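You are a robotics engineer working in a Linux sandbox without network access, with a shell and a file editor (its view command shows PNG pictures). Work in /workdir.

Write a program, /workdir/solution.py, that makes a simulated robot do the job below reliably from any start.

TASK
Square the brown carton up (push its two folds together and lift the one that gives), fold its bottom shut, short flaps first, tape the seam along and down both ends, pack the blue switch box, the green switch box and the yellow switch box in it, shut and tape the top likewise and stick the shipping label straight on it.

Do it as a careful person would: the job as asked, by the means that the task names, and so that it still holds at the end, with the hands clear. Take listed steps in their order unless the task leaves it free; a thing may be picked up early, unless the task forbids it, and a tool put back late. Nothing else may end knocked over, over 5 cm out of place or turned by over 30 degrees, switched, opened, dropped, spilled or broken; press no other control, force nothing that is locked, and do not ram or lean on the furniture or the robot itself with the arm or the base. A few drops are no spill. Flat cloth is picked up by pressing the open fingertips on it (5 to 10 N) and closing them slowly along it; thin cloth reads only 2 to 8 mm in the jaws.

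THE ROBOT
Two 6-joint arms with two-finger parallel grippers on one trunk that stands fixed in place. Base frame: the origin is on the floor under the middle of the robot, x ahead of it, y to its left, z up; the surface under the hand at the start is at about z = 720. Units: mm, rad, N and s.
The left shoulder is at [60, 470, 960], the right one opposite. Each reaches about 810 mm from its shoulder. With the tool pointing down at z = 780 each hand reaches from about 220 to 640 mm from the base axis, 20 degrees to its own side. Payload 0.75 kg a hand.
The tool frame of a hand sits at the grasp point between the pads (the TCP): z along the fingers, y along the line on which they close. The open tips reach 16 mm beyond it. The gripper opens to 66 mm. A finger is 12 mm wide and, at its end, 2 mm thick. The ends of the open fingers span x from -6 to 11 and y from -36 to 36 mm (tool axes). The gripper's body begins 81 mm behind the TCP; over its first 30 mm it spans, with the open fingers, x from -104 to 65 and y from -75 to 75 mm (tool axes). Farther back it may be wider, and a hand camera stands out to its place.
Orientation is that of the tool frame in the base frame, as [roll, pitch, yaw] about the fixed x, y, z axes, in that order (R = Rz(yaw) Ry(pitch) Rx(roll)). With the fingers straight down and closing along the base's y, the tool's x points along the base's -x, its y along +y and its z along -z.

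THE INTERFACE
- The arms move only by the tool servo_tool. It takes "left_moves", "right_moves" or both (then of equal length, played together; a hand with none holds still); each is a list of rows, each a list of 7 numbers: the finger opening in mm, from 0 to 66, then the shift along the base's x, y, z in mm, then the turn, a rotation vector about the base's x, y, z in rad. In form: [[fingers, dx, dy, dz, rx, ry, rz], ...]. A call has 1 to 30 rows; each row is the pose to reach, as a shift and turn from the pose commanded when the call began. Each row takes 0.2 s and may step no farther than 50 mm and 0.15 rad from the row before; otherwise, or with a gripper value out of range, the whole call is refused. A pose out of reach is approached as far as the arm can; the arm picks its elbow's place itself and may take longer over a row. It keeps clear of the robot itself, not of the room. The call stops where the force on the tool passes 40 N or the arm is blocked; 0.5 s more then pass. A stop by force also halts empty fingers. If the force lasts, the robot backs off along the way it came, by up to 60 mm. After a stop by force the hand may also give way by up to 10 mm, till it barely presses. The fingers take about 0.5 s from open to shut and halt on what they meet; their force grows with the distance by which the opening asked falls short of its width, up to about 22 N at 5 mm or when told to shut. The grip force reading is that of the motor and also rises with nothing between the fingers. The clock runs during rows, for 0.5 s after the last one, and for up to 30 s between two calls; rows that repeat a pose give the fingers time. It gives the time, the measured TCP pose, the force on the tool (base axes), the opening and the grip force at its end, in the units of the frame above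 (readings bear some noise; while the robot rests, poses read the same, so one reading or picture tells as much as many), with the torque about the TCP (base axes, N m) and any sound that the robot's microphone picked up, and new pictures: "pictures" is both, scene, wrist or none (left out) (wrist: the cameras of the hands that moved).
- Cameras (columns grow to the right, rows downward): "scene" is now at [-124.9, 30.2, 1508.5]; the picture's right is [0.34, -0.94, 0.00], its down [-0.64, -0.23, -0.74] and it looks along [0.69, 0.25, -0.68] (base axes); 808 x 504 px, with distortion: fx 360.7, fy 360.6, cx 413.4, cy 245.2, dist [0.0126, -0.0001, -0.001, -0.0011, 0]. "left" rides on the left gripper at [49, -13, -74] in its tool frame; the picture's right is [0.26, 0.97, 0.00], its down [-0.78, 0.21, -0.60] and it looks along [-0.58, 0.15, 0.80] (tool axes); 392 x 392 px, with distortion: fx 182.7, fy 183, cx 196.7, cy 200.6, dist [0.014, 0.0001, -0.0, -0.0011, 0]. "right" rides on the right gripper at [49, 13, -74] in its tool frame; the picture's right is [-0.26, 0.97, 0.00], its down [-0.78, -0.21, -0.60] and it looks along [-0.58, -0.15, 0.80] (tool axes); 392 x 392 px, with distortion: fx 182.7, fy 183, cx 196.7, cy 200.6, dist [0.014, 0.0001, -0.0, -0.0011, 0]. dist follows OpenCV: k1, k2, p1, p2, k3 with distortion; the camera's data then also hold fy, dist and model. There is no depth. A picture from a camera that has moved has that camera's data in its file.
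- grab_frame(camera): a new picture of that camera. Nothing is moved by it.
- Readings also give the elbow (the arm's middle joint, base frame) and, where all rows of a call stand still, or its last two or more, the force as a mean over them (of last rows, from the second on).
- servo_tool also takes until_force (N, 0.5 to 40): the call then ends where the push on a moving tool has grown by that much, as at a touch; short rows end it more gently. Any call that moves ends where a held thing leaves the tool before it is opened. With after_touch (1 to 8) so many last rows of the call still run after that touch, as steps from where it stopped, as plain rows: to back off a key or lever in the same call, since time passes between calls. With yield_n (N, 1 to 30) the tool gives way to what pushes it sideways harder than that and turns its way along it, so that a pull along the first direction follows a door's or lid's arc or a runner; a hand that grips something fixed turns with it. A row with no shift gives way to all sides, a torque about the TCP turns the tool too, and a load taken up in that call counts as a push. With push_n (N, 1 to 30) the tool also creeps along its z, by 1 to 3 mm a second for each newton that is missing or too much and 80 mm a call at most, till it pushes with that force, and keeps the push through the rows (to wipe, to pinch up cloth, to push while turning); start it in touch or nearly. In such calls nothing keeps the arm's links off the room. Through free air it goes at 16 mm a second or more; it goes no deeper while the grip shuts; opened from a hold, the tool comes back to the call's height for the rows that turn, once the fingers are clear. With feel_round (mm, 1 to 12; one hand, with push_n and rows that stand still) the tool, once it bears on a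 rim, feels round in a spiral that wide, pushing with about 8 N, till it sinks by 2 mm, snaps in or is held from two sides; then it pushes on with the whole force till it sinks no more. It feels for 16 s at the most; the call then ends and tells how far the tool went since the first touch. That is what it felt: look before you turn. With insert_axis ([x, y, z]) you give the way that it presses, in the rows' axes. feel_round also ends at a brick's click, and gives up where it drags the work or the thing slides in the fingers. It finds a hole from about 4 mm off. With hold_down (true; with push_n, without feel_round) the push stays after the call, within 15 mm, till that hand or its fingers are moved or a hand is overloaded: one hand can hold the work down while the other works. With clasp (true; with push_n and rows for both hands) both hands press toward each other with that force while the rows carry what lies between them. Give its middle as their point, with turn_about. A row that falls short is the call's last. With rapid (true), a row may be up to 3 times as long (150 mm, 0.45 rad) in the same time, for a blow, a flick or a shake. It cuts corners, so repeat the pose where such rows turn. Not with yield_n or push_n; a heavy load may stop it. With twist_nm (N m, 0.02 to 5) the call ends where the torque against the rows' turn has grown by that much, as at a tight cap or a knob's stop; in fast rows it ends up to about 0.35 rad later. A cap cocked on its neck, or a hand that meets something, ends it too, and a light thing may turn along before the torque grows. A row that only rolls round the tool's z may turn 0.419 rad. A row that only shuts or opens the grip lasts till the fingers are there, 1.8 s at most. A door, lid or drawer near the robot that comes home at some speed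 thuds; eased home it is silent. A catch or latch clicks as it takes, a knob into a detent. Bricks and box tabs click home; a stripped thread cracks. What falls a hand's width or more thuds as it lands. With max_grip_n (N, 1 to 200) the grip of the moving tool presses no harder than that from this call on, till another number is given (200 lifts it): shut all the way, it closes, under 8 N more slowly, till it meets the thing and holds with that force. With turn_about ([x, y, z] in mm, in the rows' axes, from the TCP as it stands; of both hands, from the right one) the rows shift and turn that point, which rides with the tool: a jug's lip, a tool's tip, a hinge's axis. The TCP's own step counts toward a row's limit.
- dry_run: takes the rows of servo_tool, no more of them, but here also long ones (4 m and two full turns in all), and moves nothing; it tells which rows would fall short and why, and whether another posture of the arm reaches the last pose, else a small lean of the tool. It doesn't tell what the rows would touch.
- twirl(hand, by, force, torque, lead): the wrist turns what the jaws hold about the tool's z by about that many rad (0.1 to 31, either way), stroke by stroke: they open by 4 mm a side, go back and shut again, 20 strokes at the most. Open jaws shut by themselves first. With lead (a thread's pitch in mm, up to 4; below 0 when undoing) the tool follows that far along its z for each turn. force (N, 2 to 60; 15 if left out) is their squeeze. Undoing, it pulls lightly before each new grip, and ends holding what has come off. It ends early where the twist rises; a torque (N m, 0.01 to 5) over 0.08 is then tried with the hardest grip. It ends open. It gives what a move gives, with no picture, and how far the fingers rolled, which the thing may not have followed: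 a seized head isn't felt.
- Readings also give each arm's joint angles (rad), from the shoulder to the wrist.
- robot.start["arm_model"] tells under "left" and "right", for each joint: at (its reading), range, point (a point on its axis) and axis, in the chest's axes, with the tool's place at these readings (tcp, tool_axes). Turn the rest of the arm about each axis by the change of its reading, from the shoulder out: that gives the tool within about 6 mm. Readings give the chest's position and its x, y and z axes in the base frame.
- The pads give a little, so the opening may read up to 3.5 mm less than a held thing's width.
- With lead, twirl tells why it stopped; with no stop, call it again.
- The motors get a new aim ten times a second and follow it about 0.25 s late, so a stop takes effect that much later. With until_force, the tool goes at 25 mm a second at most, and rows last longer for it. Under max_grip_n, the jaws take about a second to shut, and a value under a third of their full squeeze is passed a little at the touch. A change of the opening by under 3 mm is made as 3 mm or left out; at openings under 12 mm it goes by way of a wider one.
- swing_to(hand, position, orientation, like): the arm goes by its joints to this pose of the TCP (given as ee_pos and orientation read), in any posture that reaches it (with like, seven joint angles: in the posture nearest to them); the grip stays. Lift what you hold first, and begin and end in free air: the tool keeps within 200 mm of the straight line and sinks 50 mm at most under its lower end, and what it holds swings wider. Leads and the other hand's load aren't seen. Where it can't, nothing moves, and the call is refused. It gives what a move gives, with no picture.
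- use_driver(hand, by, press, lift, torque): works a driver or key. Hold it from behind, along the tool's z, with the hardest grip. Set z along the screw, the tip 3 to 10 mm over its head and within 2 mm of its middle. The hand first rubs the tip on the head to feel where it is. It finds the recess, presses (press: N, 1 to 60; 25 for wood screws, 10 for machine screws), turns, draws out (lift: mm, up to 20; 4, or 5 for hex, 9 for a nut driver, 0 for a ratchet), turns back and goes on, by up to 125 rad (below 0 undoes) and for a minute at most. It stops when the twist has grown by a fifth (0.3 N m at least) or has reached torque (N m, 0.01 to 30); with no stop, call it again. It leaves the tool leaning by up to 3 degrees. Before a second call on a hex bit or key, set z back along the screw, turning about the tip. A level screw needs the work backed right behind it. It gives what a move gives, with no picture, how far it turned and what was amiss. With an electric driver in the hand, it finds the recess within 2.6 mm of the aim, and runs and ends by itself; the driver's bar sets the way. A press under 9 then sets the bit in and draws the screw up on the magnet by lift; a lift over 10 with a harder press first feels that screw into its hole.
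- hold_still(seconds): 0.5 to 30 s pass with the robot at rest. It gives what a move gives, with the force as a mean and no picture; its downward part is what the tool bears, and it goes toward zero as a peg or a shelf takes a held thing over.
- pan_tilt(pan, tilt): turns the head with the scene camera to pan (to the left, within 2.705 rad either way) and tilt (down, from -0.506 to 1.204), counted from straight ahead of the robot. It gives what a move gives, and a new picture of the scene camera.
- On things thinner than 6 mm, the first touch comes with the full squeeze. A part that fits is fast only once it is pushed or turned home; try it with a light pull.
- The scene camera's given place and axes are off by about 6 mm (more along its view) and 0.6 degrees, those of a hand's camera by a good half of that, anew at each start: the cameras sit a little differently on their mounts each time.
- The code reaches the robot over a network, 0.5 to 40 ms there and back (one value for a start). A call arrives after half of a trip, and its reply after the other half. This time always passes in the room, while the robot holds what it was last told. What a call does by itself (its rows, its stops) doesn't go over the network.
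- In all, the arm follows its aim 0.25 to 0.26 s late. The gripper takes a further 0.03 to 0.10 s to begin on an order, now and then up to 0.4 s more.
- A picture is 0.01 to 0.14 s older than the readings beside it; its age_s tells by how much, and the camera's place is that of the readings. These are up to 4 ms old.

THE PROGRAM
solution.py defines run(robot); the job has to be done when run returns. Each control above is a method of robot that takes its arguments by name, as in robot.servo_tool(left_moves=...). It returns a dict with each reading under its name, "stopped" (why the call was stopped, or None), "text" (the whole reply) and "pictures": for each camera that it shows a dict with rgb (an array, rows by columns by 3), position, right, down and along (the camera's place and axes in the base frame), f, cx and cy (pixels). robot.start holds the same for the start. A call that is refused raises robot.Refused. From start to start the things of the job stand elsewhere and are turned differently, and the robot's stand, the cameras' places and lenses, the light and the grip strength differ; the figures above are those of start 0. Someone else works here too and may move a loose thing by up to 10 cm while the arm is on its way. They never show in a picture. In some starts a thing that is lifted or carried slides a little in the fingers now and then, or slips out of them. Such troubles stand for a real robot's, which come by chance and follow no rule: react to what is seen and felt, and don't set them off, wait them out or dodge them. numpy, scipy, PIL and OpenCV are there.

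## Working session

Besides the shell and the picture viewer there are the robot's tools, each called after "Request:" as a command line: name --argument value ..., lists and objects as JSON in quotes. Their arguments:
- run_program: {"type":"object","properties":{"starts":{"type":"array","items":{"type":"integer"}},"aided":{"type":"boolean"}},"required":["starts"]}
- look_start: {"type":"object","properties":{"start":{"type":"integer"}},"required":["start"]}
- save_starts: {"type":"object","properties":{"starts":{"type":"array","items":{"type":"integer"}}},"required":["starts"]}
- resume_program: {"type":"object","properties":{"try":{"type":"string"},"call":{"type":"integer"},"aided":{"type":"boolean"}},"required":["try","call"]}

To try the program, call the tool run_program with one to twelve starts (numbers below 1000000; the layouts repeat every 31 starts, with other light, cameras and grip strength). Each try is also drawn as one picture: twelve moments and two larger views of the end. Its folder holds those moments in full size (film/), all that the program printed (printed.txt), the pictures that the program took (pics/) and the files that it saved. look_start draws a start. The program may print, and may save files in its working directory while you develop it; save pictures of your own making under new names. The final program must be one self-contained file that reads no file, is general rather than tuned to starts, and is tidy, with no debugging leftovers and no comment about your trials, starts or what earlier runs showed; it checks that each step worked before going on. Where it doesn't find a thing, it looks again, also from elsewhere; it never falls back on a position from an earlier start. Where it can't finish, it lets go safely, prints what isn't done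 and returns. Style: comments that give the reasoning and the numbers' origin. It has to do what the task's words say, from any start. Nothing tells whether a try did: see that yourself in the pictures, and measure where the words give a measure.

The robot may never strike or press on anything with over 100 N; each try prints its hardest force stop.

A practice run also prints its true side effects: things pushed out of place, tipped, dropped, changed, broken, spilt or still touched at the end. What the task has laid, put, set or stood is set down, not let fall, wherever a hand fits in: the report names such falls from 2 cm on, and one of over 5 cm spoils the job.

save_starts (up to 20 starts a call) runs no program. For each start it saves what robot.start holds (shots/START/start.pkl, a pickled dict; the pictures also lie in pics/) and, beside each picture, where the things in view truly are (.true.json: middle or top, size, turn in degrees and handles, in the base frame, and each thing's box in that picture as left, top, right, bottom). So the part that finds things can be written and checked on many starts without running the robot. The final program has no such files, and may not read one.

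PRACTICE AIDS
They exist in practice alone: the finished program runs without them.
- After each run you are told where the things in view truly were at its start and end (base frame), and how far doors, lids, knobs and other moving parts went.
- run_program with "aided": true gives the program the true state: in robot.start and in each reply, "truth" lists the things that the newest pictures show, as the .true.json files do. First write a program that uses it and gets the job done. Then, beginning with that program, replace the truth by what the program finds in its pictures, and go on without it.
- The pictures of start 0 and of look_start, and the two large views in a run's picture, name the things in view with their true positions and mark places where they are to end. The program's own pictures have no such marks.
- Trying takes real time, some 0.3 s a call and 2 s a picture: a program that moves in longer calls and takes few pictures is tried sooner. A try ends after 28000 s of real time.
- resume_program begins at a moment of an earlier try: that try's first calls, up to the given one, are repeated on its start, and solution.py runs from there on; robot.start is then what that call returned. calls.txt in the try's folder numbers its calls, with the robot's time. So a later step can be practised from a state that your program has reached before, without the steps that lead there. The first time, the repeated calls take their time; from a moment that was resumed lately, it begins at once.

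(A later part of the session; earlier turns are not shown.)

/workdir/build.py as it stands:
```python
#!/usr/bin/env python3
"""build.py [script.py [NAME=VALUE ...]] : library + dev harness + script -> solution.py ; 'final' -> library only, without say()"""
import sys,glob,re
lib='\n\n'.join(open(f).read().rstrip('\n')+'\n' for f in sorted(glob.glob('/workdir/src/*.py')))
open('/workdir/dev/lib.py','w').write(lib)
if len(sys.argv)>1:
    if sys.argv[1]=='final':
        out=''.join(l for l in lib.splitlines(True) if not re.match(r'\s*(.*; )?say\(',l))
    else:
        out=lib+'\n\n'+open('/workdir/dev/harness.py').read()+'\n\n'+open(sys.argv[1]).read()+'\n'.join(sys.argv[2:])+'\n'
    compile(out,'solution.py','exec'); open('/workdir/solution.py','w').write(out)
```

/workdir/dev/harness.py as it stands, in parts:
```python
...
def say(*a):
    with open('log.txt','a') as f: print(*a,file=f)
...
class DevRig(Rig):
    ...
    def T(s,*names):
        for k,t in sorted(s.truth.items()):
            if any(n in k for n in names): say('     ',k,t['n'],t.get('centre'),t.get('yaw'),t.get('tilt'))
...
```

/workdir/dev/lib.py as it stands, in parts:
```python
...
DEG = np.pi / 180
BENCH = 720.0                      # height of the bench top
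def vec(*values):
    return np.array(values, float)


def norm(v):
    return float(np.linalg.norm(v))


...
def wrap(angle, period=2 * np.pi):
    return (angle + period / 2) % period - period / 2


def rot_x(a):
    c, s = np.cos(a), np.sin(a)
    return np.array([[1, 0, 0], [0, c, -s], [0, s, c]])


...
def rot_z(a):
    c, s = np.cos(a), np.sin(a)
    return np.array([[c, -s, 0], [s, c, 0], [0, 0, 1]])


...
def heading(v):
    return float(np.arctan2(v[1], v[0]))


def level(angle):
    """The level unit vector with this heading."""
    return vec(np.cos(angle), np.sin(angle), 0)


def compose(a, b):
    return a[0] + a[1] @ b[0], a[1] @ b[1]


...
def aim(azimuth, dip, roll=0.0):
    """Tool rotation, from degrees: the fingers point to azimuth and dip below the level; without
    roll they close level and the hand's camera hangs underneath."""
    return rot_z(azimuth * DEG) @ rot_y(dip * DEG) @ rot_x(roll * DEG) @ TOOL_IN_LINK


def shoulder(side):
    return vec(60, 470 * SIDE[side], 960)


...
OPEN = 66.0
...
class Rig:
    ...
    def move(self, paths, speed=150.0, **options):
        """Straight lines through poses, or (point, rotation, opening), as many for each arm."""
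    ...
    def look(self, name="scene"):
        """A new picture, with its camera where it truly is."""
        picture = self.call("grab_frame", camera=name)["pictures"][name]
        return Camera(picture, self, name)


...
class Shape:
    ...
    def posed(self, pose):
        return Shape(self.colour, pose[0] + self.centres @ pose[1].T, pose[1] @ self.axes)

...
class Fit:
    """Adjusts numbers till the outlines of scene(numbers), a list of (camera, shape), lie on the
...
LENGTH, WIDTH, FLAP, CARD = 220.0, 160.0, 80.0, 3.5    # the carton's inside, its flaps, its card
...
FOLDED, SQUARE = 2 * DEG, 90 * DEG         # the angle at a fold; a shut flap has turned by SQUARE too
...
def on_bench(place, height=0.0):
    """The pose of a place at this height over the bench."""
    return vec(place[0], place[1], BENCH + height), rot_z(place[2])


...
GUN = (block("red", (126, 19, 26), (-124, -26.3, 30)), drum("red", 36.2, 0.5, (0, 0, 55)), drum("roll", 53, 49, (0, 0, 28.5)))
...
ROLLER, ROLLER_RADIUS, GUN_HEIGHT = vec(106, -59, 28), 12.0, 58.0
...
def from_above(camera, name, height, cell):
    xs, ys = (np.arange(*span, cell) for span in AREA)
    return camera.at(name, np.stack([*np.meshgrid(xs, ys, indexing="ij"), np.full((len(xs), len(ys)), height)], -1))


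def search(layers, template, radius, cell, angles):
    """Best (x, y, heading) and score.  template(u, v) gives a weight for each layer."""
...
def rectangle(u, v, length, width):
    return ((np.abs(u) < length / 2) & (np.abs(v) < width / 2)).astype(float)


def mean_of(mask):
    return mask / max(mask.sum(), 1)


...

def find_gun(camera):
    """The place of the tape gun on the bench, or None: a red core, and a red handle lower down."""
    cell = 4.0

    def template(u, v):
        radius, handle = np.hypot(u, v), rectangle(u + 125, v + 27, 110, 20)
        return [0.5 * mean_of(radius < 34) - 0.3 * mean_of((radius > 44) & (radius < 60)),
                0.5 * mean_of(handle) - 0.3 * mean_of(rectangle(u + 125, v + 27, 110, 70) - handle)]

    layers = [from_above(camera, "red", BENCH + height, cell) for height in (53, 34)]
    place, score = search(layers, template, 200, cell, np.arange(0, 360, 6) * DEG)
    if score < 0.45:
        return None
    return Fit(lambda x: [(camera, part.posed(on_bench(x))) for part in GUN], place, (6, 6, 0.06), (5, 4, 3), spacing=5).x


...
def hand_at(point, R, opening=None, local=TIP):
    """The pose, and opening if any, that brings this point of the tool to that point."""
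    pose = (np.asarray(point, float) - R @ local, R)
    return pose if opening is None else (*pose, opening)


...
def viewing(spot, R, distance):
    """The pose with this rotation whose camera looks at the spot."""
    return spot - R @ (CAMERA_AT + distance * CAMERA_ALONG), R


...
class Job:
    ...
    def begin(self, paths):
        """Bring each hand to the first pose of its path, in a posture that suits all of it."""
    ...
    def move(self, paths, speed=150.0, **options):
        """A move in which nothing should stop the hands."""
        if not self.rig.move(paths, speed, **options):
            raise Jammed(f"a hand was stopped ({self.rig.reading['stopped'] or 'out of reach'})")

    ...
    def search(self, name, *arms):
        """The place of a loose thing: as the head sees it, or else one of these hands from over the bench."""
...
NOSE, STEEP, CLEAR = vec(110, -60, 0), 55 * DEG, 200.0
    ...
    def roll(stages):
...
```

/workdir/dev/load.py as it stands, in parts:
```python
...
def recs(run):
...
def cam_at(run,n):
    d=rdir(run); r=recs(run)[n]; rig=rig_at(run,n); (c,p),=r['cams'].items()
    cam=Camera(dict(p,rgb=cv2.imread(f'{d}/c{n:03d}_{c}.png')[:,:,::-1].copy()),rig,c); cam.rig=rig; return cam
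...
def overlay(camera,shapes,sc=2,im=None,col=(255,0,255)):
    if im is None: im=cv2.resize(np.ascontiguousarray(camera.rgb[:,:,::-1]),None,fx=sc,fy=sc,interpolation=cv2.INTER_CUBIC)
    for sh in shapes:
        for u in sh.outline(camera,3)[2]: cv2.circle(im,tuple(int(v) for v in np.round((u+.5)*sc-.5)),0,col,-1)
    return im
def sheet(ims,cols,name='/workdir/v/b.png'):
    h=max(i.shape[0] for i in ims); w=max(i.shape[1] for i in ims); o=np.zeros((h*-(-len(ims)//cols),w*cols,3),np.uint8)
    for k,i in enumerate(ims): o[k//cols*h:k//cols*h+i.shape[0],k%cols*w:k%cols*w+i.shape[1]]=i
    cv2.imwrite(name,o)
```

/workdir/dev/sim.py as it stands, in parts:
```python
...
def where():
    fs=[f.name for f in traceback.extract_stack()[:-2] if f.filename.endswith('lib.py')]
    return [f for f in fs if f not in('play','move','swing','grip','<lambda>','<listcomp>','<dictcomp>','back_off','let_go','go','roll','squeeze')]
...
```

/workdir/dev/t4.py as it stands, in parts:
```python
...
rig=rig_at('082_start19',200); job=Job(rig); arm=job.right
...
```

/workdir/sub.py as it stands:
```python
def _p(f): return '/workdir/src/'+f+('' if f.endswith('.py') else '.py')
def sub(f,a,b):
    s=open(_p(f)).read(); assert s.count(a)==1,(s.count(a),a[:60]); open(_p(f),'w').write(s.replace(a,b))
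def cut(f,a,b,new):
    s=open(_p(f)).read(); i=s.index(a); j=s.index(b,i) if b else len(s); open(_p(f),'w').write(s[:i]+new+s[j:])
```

View /workdir/v/a.png

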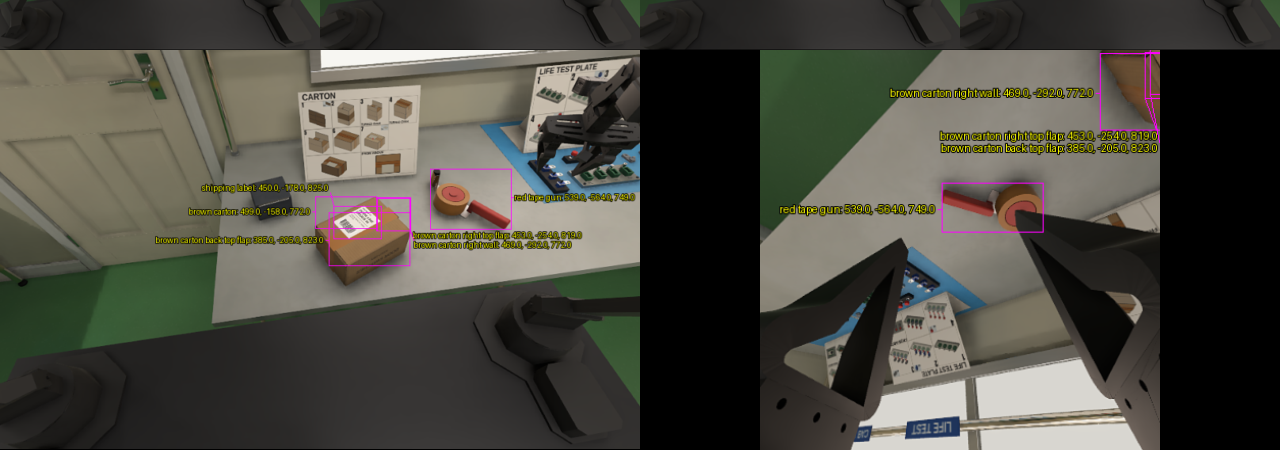

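```bash
cd /workdir/dev && python3 - <<'E'
from load import *
import glob
best=[]
for run in ('095_start107','095_start112','095_start105','095_start108'):
    R=recs(run)
    t=None
    for n,r in R.items():
        for x in r.get('truth') or []:
            if x['name']=='leaflet': t=x
    if t is None: continue
    for n,r in R.items():
        if r['what']=='grab_frame' and 'scene' not in r['cams']:
            c=list(r['cams'].values())[0]; d=vec(*t['centre'])-(0,0,60)-c['position']; 
            if d@c['along']>0.75*norm(d): best.append((norm(d),run,n,t))
best.sort(key=lambda b:b[0]); print([(round(b[0]),b[1],b[2]) for b in best[:6]], best[0][3])
ims=[]
for _,run,n,t in best[:2]:
    ims.append(overlay(cam_at(run,n),[],2))
run='095_start111'; n=max(n for n,r in recs(run).items() if 'label_seen' in r['where'] and r['what']=='grab_frame'); ims.append(overlay(cam_at(run,n),[],2))
sheet(ims[::2],2)
E
```

```text
[(237, '095_start112', 268), (262, '095_start112', 266), (348, '095_start108', 255), (365, '095_start108', 253), (452, '095_start107', 360), (453, '095_start107', 339)] {'name': 'leaflet', 'centre': [772.0, -313.0, 853.0], 'size': [420.0, 193.0, 265.0], 'yaw': -90.0, 'tilt': 0, 'foot_top_z': [720.0, 985.0]}
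```

View /workdir/v/b.png

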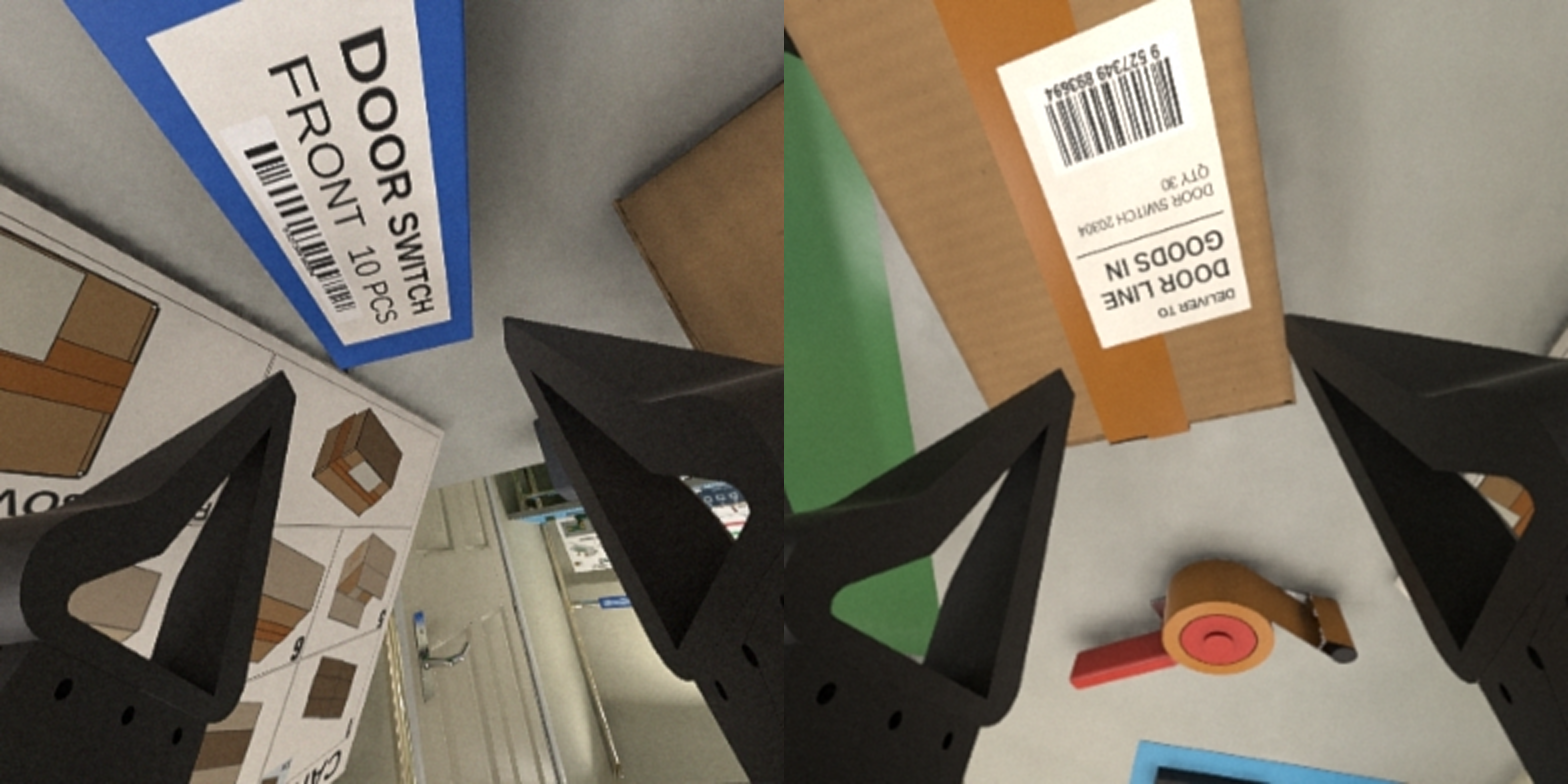

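```bash
cd /workdir/dev && python3 - <<'E'
from load import *
import glob
for d in sorted(glob.glob('/workdir/runs/09[35]_*')):
    run=d.split('/')[-1]; R=recs(run); T={}
    for n,r in R.items():
        for x in r.get('truth') or []: T[x['name']]=dict(x,n=n)
    if 'shipping label' not in T or T['shipping label']['centre'][2]<820: continue
    c=T['brown carton']; l=T['shipping label']; a=c['yaw']*DEG
    # front wall middle -> carton middle
    mid=vec(*c['centre'])-(WIDTH/2+CARD/2)*level(a+SQUARE)
    e=(vec(*l['centre'])-mid)@rot_z(a)
    plan=[x for x in open(d+'/log.txt') if x.startswith('   plan')][-1].split()[2:]
    print(run[4:],e[:2],round(wrap(l['yaw']-c['yaw'],90),1),l['tilt'],*plan, max(R)-c['n'])
E
```

```text
start100 [ 0.2 25.4] 1.0 0 1 (-30, -90) 0
start101 [  2.7 -27. ] 0.0 0 -1 (15, 90) 0
start102 [ 2.1 38.9] -1.0 0 1 (15, 90) 0
start94 [  1.3 -25.3] 0.0 0 -1 (15, 90) 0
start95 [  2.7 -27.8] 0.0 0 -1 (15, 90) 0
start96 [ -0.6 -24.5] -2.0 0 -1 (15, -90) 0
start97 [-1.7 28.9] 2.0 0 1 (-15, 90) 0
start99 [ 0.6 29.4] 1.0 0 1 (-15, 90) 0
start105 [ -1.1 -27.8] -2.0 0 -1 (15, 90) 0
start106 [  2.3 -28.7] 0.0 0 -1 (15, 90) 0
start107 [  1.8 -27.4] 0.0 0 -1 (15, 90) 0
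start108 [  2. -28.] -2.0 0 -1 (15, 90) 0
start109 [  1.8 -26.6] 0.0 0 -1 (15, 90) 0
start110 [  1.9 -29.6] -1.0 0 -1 (15, 90) 0
start111 [-1.7 28.9] 1.0 0 1 (-15, -90) 0
start112 [  0.6 -26.3] -2.0 0 -1 (15, -90) 0
start113 [ 0.7 26.7] 1.0 0 1 (-15, 90) 0
start114 [  2.9 -29.2] -1.0 0 -1 (15, 90) 0
start115 [ 2.4 38. ] -1.0 0 1 (15, 90) 0
start116 [ -0.  -25.8] 1.0 0 -1 (15, 90) 0
```

```bash
cd /workdir && sed -n 120,207p src/c_vision.py
```

```text
        """Points of the outline in the picture: their block, place in it, pixel and outward normal."""
        blocks, places, tangents = [], [], []
        eyes = np.linalg.solve(self.axes, (camera.p - self.centres)[..., None])[..., 0]
        for n, eye in enumerate(eyes):
            for k, i, j in ((0, 1, 2), (1, 2, 0), (2, 0, 1)):
                half = norm(self.axes[n][:, k])
                count = int(2 * half / spacing)
                for si, sj in ((1, 1), (1, -1), (-1, 1), (-1, -1)):
                    if count and (si * eye[i] > 1) != (sj * eye[j] > 1):
                        local = np.empty((count, 3))
                        local[:, k], local[:, i], local[:, j] = (np.arange(count) + 0.5) / count * 2 - 1, si, sj
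                        blocks += [n] * count
                        places.append(local)
                        tangents.append(np.tile(self.axes[n][:, k] / half, (count, 1)))
        blocks, places = np.array(blocks), np.vstack(places)
        points = self.points(blocks, places)
        pixels = camera.project(points)
        normals = (camera.project(points + np.vstack(tangents)) - pixels)[:, ::-1] * (1, -1)
        inward = camera.project(points + 0.01 * (self.centres[blocks] - points)) - pixels
        normals *= (-np.sign((inward * normals).sum(1)) / (np.linalg.norm(normals, axis=1) + 1e-9))[:, None]
        keep = ((points - camera.p) @ camera.R[:, 2] > 20) & camera.shows(pixels)
        for out in (0.15, 2.5):            # an edge with more of the shape just beyond it shows no contrast
            keep[keep] = np.isinf(self.depth(camera.p, camera.rays(pixels[keep] + out * normals[keep])))
        return blocks[keep], places[keep], pixels[keep], normals[keep]


def block(colour, size, centre=(0, 0, 0)):
    return Shape(colour, [centre], [np.diag(size) / 2])


def joined(*shapes):
    return Shape("all", np.vstack([s.centres for s in shapes]), np.vstack([s.axes for s in shapes]))


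def find_edges(camera, colour, pixels, normals, reach):
    """Along each normal, where the colour ends.  Ends against black are the arms in the way."""
    steps = np.arange(-reach - 3, reach + 3.01, 0.5)
    line = pixels[:, None] + normals[:, None] * steps[None, :, None]
    light, shown = camera.sample("light", line), camera.shows(line, 0)
    kernel = np.float32([[0.4, 0.6, 0.8, 1, 1, 1, 0, -1, -1, -1, -0.8, -0.6, -0.4]]) / 4.8
    drop = cv2.filter2D(camera.sample(colour, line), -1, kernel)[:, 6:-6]
    drop = drop * shown[:, 12:] * shown[:, :-12]
    if colour not in ("red", "pink"):          # the red parts of the gun are rimmed with black
        drop = drop * (light[:, 12:] > np.maximum(0.5 * light[:, :-12], 45))
    steps = steps[6:-6]
    best = np.argmax(drop * (1 - 0.4 * (steps / reach) ** 2), 1)
    inner, row = np.clip(best, 1, len(steps) - 2), np.arange(len(best))
    a, b, c = drop[row, inner - 1], drop[row, inner], drop[row, inner + 1]
    fine = np.clip(0.5 * (a - c) / np.minimum(a - 2 * b + c, -1e-6), -1, 1)
    return steps[inner] + 0.5 * fine, (b > 0.25) & (best == inner) & (a > 0) & (c > 0)


class Fit:
    """Adjusts numbers till the outlines of scene(numbers), a list of (camera, shape), lie on the
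    pictures' edges.  `spread` is how far each number may well be from `prior`."""

    def __init__(self, scene, start, spread, reaches=(16, 10, 6, 4, 3), prior=None, spacing=8.0):
        x, spread = np.array(start, float), np.array(spread, float)
        prior = x.copy() if prior is None else np.array(prior, float)
        for reach in reaches:
            matches, self.expected = [], 0
            for camera, shape in scene(x):
                blocks, places, pixels, normals = shape.outline(camera, spacing)
                if len(pixels):
                    self.expected += len(pixels)
                    away, found = find_edges(camera, shape.colour, pixels, normals, reach)
                    pixels = pixels + normals * away[:, None]
                    blocks, places, pixels, normals = blocks[found], places[found], pixels[found], normals[found]
                matches.append((blocks, places, pixels, normals))

            def misses(numbers):
                return np.concatenate([((camera.project(shape.points(b, local)) - pixels) * normals).sum(1)
                                       for (camera, shape), (b, local, pixels, normals) in zip(scene(numbers), matches)])

            miss = misses(x)
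            slope = np.stack([(misses(x + step * 1e-3) - miss) * 1e3 for step in np.diag(spread)], 1)
            scale, change = max(reach / 5, 0.6), np.zeros(len(x))
            for round_ in range(8):        # false matches fade out by their weights
                weight = (1 + ((miss + slope @ change) / (scale * (3 if round_ < 2 else 1.5))) ** 2) ** -2 / (2 * scale) ** 2
                normal = slope.T @ (slope * weight[:, None]) + np.eye(len(x))
                change = -np.linalg.solve(normal, slope.T @ (weight * miss) + (x - prior) / spread)
            x = x + change * spread
        self.x, self.matches = x, matches
        self.doubt = np.sqrt(np.diag(np.linalg.inv(normal))) * spread
        self.misses = miss + slope @ change
        self.hits = int((np.abs(self.misses) < 1.2).sum())
        self.share = self.hits / max(self.expected, 1)
        scene(x)
```

```bash
cd /workdir && cat > src/ka_fallen.py <<'E'
# ----------------------------------------------------------------------------------------------
# A tape gun that has slipped out of the hand may lie out of reach, on an edge or upside down.
# ----------------------------------------------------------------------------------------------
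# The gun's frame over its place.  On an edge it rests on its handle's end and on its roll or its roller.
GUN_LIES = {"flat": (np.zeros(3), np.eye(3)), "upside down": (GUN_HEIGHT * Z, rot_x(np.pi)),
            "on its roll": (vec(0, -28.5, 53), rot_x(-SQUARE) @ rot_z(-20.4 * DEG)),
            "on its roller": (vec(0, 28.5, 59), rot_x(SQUARE) @ rot_z(6.3 * DEG))}


def gun_lie(cameras, place):
    """How the gun lies near this place, and just where."""
    def fitted(lie):
        core = compose(on_bench(place), lie)
        seen = [(camera, part) for camera in cameras for part in GUN if part is not GUN[1] or (camera.p - core[0]) @ core[1][:, 2] > 90]
        return Fit(lambda x: [(camera, part.posed(compose(on_bench(x), lie))) for camera, part in seen],
                   place, (20, 20, 0.2), (24, 18, 12, 8, 5, 4), spacing=5)

    fits = {name: fitted(lie) for name, lie in GUN_LIES.items()}
    say('   lie',*[f'{n}: {f.hits} {f.share:.2f} {f.x/(1,1,DEG)}' for n,f in fits.items()])
    name = max(fits, key=lambda name: fits[name].share)
    return name, fits[name].x


def gun_found(job):
    """Look for the gun, and closely at how it lies.  True if it lies flat; else it is set to do so."""
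    arm = job.right
    place = job.places["gun"] = job.search("gun", arm)
    head, spot = job.rig.look(), on_bench(place)[0] - 50 * level(place[2])
    job.begin({arm: job.best(arm, [[(*viewing(spot, aim(heading(spot - shoulder("right")) / DEG, dip), 350), OPEN)] for dip in (110, 90, 70)])})
    lie, job.places["gun"] = gun_lie([head, job.rig.look("right")], place)
    if lie != "flat":
        try:
            turn_gun_over(job) if lie == "upside down" else topple_gun(job, GUN_LIES[lie])
        finally:
            del job.places["gun"]
    return lie == "flat"


def topple_gun(job, lie):
    """Push a gun that stands on an edge over onto its plate, by the top of its roll."""
    arm, place = job.right, job.places["gun"]
    way, top = -compose(on_bench(place), lie)[1][:, 2], on_bench(place, lie[0][2] + 32)[0]
    path = job.best(arm, [[hand_at(top + along * way + up * Z, aim(heading(top - shoulder("right")) / DEG + skew, dip), 0.0)
                           for along, up in ((-60, 110), (-60, 0), (22, 0), (22, 110))]
                          for dip in (90, 70, 50) for skew in (0, 30, -30)], "gun")
    job.begin({arm: path})
    job.move({arm: path[1:]}, 60)


def turn_gun_over(job):
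    """Lifted by its handle's end in a light grip, the gun hangs; it is then laid down the right way."""
    arm, place = job.right, job.places["gun"]
    end = vec(-168, -26.3, 30)
    length, point = norm(NOSE - end), compose(compose(on_bench(place), GUN_LIES["upside down"]), (end, np.eye(3)))[0]
    lift = job.best(arm, [[(point + shift, aim(place[2] / DEG + turn, dip), opening) for shift, opening in (
        (100 * Z, 50.0), (np.zeros(3), 50.0), (np.zeros(3), 0.0), (200 * Z + 60 * level(place[2]), 0.0), ((length + 20) * Z + ahead * level(place[2]), 0.0))]
        for ahead in (150, 60) for dip in (90, 70, 110) for turn in (0, 180)], "gun", "bench")
    lays = [[(vec(x, y, BENCH + 30 + up) + length * (np.sin(a * DEG) * Z - np.cos(a * DEG) * level(way * DEG)), aim(way + turn, 90), 0.0)
             for up, a in ((0, 90), *((-25, a) for a in (90, 75, 60, 45, 30)), (-15, 15), (0, 0))]
            for x, y, way in ((590, -540, 0), (590, -620, -20), (480, -460, 80), (480, -720, -80)) for turn in (0, 180)]
    return lift, lays
E
python3 - <<'E'
from sub import *
sub('e_find.py','''def find_gun(camera):
    """The place of the tape gun on the bench, or None: a red core, and a red handle lower down."""''','''def find_gun(camera):
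    """The place of the tape gun on the bench, or None: a red core, and a red handle lower down.
    One that has fallen may show no core, and is then found roughly by its orange roll."""''')
sub('e_find.py','''    layers = [from_above(camera, "red", BENCH + height, cell) for height in (53, 34)]
    place, score = search(layers, template, 200, cell, np.arange(0, 360, 6) * DEG)
    if score < 0.45:
        return None
''','''    def coreless(u, v):
        handle = rectangle(u + 130, v - 12, 90, 20)
        return [0.5 * mean_of(np.hypot(u, v) < 45), 0.5 * mean_of(handle) - 0.3 * mean_of(rectangle(u + 130, v - 12, 90, 70) - handle)]

    core, handle = (from_above(camera, "red", BENCH + height, cell) for height in (53, 34))
    place, score = search([core, handle], template, 200, cell, np.arange(0, 360, 6) * DEG)
    say('   gun?',place/(1,1,DEG),round(score,2))
    if score < 0.45:
        place, score = search([from_above(camera, "roll", BENCH + 55, cell), handle], coreless, 200, cell, np.arange(0, 360, 6) * DEG)
        say('   gun??',place/(1,1,DEG),round(score,2))
        return place if score > 0.45 else None
''')
E
python3 build.py; cd dev; python3 - <<'E'
from load import *
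import lib; lib.say=print
run='094_start104'; R=recs(run)
for a in (164,215,295,337):
    b=next(n for n in range(a+1,420) if R[n]['what']=='grab_frame' and 'right' in R[n]['cams'])
    h=cam_at(run,a); p=find_gun(h); print(a,b); print(gun_lie([h,cam_at(run,b)],p)[0]); gun_lie([h],p)
E
```

```text
Traceback (most recent call last):
  File "<stdin>", line 6, in <module>
  File "/workdir/dev/load.py", line 24, in cam_at
    d=rdir(run); r=recs(run)[n]; rig=rig_at(run,n); (c,p),=r['cams'].items()
                                                    ^^^^^^
ValueError: not enough values to unpack (expected 1, got 0)
```

```bash
cd /workdir/dev; python3 - <<'E'
from load import *
import lib; lib.say=print
run='094_start104'; R=recs(run)
print(min(R),[ (n,R[n]['where'][-14:]) for n in R if 'scene' in R[n]['cams']][:14])
for a in [n for n in R if 'scene' in R[n]['cams'] and 'search' in R[n]['where']][:6]:
    b=next(n for n in range(a+1,420) if R[n]['what']=='grab_frame' and 'right' in R[n]['cams'])
    h=cam_at(run,a); p=find_gun(h); print(a,b); print(gun_lie([h,cam_at(run,b)],p)[0]); gun_lie([h],p)
E
```

```text
150 [(153, 'epeat.take_gun'), (169, ''), (173, 'ake_gun.search'), (182, 'ide_gun.search'), (186, 'urned.take_gun'), (202, 'epeat.take_gun'), (220, ''), (222, 'ake_gun.search'), (226, 'urned.take_gun'), (242, 'epeat.take_gun'), (259, ''), (261, 'ake_gun.search'), (265, 'urned.take_gun'), (282, 'epeat.take_gun')]
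   gun? [ 580. -584.  138.] 0.64
173 185
   lie flat: 126 0.34 [ 575.4 -585.5  140.3] upside down: 64 0.21 [ 575.5 -587.   146.9] on its roll: 104 0.30 [ 561.4 -544.3  142.5] on its roller: 66 0.19 [ 555.6 -539.9  141.5]
flat
   lie flat: 121 0.60 [ 574.7 -585.   140.3] upside down: 59 0.35 [ 574.5 -588.   158.1] on its roll: 109 0.44 [ 560.9 -544.4  142.9] on its roller: 73 0.34 [ 555.  -540.8  141.9]
   gun? [ 492. -564.  138.] 0.56
182 185
   lie flat: 226 0.61 [ 488.7 -568.9  140.5] upside down: 115 0.36 [ 488.4 -568.9  157.8] on its roll: 31 0.11 [ 489.8 -564.4  149.5] on its roller: 73 0.22 [ 505.7 -548.2  139.8]
flat
   lie flat: 102 0.51 [ 491.1 -563.5  139.2] upside down: 43 0.25 [ 491.4 -562.5  155.8] on its roll: 89 0.33 [ 477.2 -526.   142.1] on its roller: 120 0.36 [ 473.2 -523.2  140.9]
   gun? [ 504. -564.  192.] 0.62
222 225
   lie flat: 238 0.66 [ 506.1 -569.7  191.2] upside down: 105 0.33 [ 505.6 -570.   209.3] on its roll: 63 0.23 [ 490.5 -544.9  190.1] on its roller: 72 0.23 [ 497.1 -543.3  188.3]
flat
   lie flat: 109 0.55 [ 505.  -566.7  191.3] upside down: 45 0.26 [ 504.6 -570.   209. ] on its roll: 37 0.22 [ 483.8 -546.   190.3] on its roller: 57 0.28 [ 483.6 -540.8  184.9]
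   gun? [ 540. -588.  144.] 0.59
261 264
   lie flat: 248 0.69 [ 532.9 -592.9  147.4] upside down: 117 0.37 [ 532.8 -593.1  164.5] on its roll: 31 0.11 [ 533.3 -588.8  155.9] on its roller: 61 0.18 [ 540.7 -575.7  149.2]
flat
   lie flat: 99 0.50 [ 532.3 -590.1  147.3] upside down: 44 0.25 [ 533.2 -593.7  164.7] on its roll: 49 0.28 [ 515.7 -554.3  149.6] on its roller: 46 0.23 [ 505.4 -564.2  152.9]
   gun? [ 552. -596.   90.] 0.65
301 304
   lie flat: 222 0.66 [ 551.8 -601.2   94.7] upside down: 91 0.31 [ 552.3 -600.8  112.2] on its roll: 56 0.18 [ 549.8 -597.1  106.1] on its roller: 50 0.17 [ 554.4 -598.5  107.5]
flat
   lie flat: 123 0.61 [ 552.  -596.7   94.3] upside down: 58 0.33 [ 555.2 -596.   112.5] on its roll: 76 0.38 [ 536.7 -579.5  111.8] on its roller: 53 0.32 [ 535.9 -572.3  113.3]
   gun? [ 500. -688.   84.] 0.56
341 344
   lie flat: 63 0.20 [ 525.  -688.3   77.2] upside down: 57 0.21 [ 526.1 -691.5   97.3] on its roll: 193 0.57 [ 519.  -686.8   90.9] on its roller: 112 0.38 [ 517.1 -684.7   91.8]
on its roll
   lie flat: 90 0.43 [ 547.3 -711.5   63.6] upside down: 71 0.42 [ 548.7 -711.6   86.8] on its roll: 139 0.69 [ 522.1 -686.2   89.9] on its roller: 84 0.50 [ 517.2 -683.    93.3]
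```

```bash
cd /workdir; ls; wc -l src/*; cat src/ka_fallen.py
```

```text
brief.sh
build.py
dev
go.sh
mont.py
old
pics
runs
seg.sh
shots
show.sh
simall.sh
solution.py
src
start0
sub.py
summ.py
v
   145 src/a_geom.py
   216 src/b_arm.py
   207 src/c_vision.py
   113 src/d_things.py
   191 src/e_find.py
   102 src/f_travel.py
   109 src/g_survey.py
   146 src/h_job.py
   125 src/i_square.py
   119 src/j_shut.py
   276 src/k_tape.py
    61 src/ka_fallen.py
    58 src/l_turn.py
   213 src/m_pack.py
   104 src/n_label.py
   147 src/o_room.py
   151 src/p_run.py
  2483 total
# ----------------------------------------------------------------------------------------------
# A tape gun that has slipped out of the hand may lie out of reach, on an edge or upside down.
# ----------------------------------------------------------------------------------------------
# The gun's frame over its place.  On an edge it rests on its handle's end and on its roll or its roller.
GUN_LIES = {"flat": (np.zeros(3), np.eye(3)), "upside down": (GUN_HEIGHT * Z, rot_x(np.pi)),
            "on its roll": (vec(0, -28.5, 53), rot_x(-SQUARE) @ rot_z(-20.4 * DEG)),
            "on its roller": (vec(0, 28.5, 59), rot_x(SQUARE) @ rot_z(6.3 * DEG))}


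def gun_lie(cameras, place):
    """How the gun lies near this place, and just where."""
    def fitted(lie):
        core = compose(on_bench(place), lie)
        seen = [(camera, part) for camera in cameras for part in GUN if part is not GUN[1] or (camera.p - core[0]) @ core[1][:, 2] > 90]
        return Fit(lambda x: [(camera, part.posed(compose(on_bench(x), lie))) for camera, part in seen],
                   place, (20, 20, 0.2), (24, 18, 12, 8, 5, 4), spacing=5)

    fits = {name: fitted(lie) for name, lie in GUN_LIES.items()}
    say('   lie',*[f'{n}: {f.hits} {f.share:.2f} {f.x/(1,1,DEG)}' for n,f in fits.items()])
    name = max(fits, key=lambda name: fits[name].share)
    return name, fits[name].x


def gun_found(job):
    """Look for the gun, and closely at how it lies.  True if it lies flat; else it is set to do so."""
    arm = job.right
    place = job.places["gun"] = job.search("gun", arm)
    head, spot = job.rig.look(), on_bench(place)[0] - 50 * level(place[2])
    job.begin({arm: job.best(arm, [[(*viewing(spot, aim(heading(spot - shoulder("right")) / DEG, dip), 350), OPEN)] for dip in (110, 90, 70)])})
    lie, job.places["gun"] = gun_lie([head, job.rig.look("right")], place)
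    if lie != "flat":
        try:
            turn_gun_over(job) if lie == "upside down" else topple_gun(job, GUN_LIES[lie])
        finally:
            del job.places["gun"]
    return lie == "flat"


def topple_gun(job, lie):
    """Push a gun that stands on an edge over onto its plate, by the top of its roll."""
    arm, place = job.right, job.places["gun"]
    way, top = -compose(on_bench(place), lie)[1][:, 2], on_bench(place, lie[0][2] + 32)[0]
    path = job.best(arm, [[hand_at(top + along * way + up * Z, aim(heading(top - shoulder("right")) / DEG + skew, dip), 0.0)
                           for along, up in ((-60, 110), (-60, 0), (22, 0), (22, 110))]
                          for dip in (90, 70, 50) for skew in (0, 30, -30)], "gun")
    job.begin({arm: path})
    job.move({arm: path[1:]}, 60)


def turn_gun_over(job):
    """Lifted by its handle's end in a light grip, the gun hangs; it is then laid down the right way."""
    arm, place = job.right, job.places["gun"]
    end = vec(-168, -26.3, 30)
    length, point = norm(NOSE - end), compose(compose(on_bench(place), GUN_LIES["upside down"]), (end, np.eye(3)))[0]
    lift = job.best(arm, [[(point + shift, aim(place[2] / DEG + turn, dip), opening) for shift, opening in (
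        (100 * Z, 50.0), (np.zeros(3), 50.0), (np.zeros(3), 0.0), (200 * Z + 60 * level(place[2]), 0.0), ((length + 20) * Z + ahead * level(place[2]), 0.0))]
        for ahead in (150, 60) for dip in (90, 70, 110) for turn in (0, 180)], "gun", "bench")
    lays = [[(vec(x, y, BENCH + 30 + up) + length * (np.sin(a * DEG) * Z - np.cos(a * DEG) * level(way * DEG)), aim(way + turn, 90), 0.0)
             for up, a in ((0, 90), *((-25, a) for a in (90, 75, 60, 45, 30)), (-15, 15), (0, 0))]
            for x, y, way in ((590, -540, 0), (590, -620, -20), (480, -460, 80), (480, -720, -80)) for turn in (0, 180)]
    return lift, lays
```

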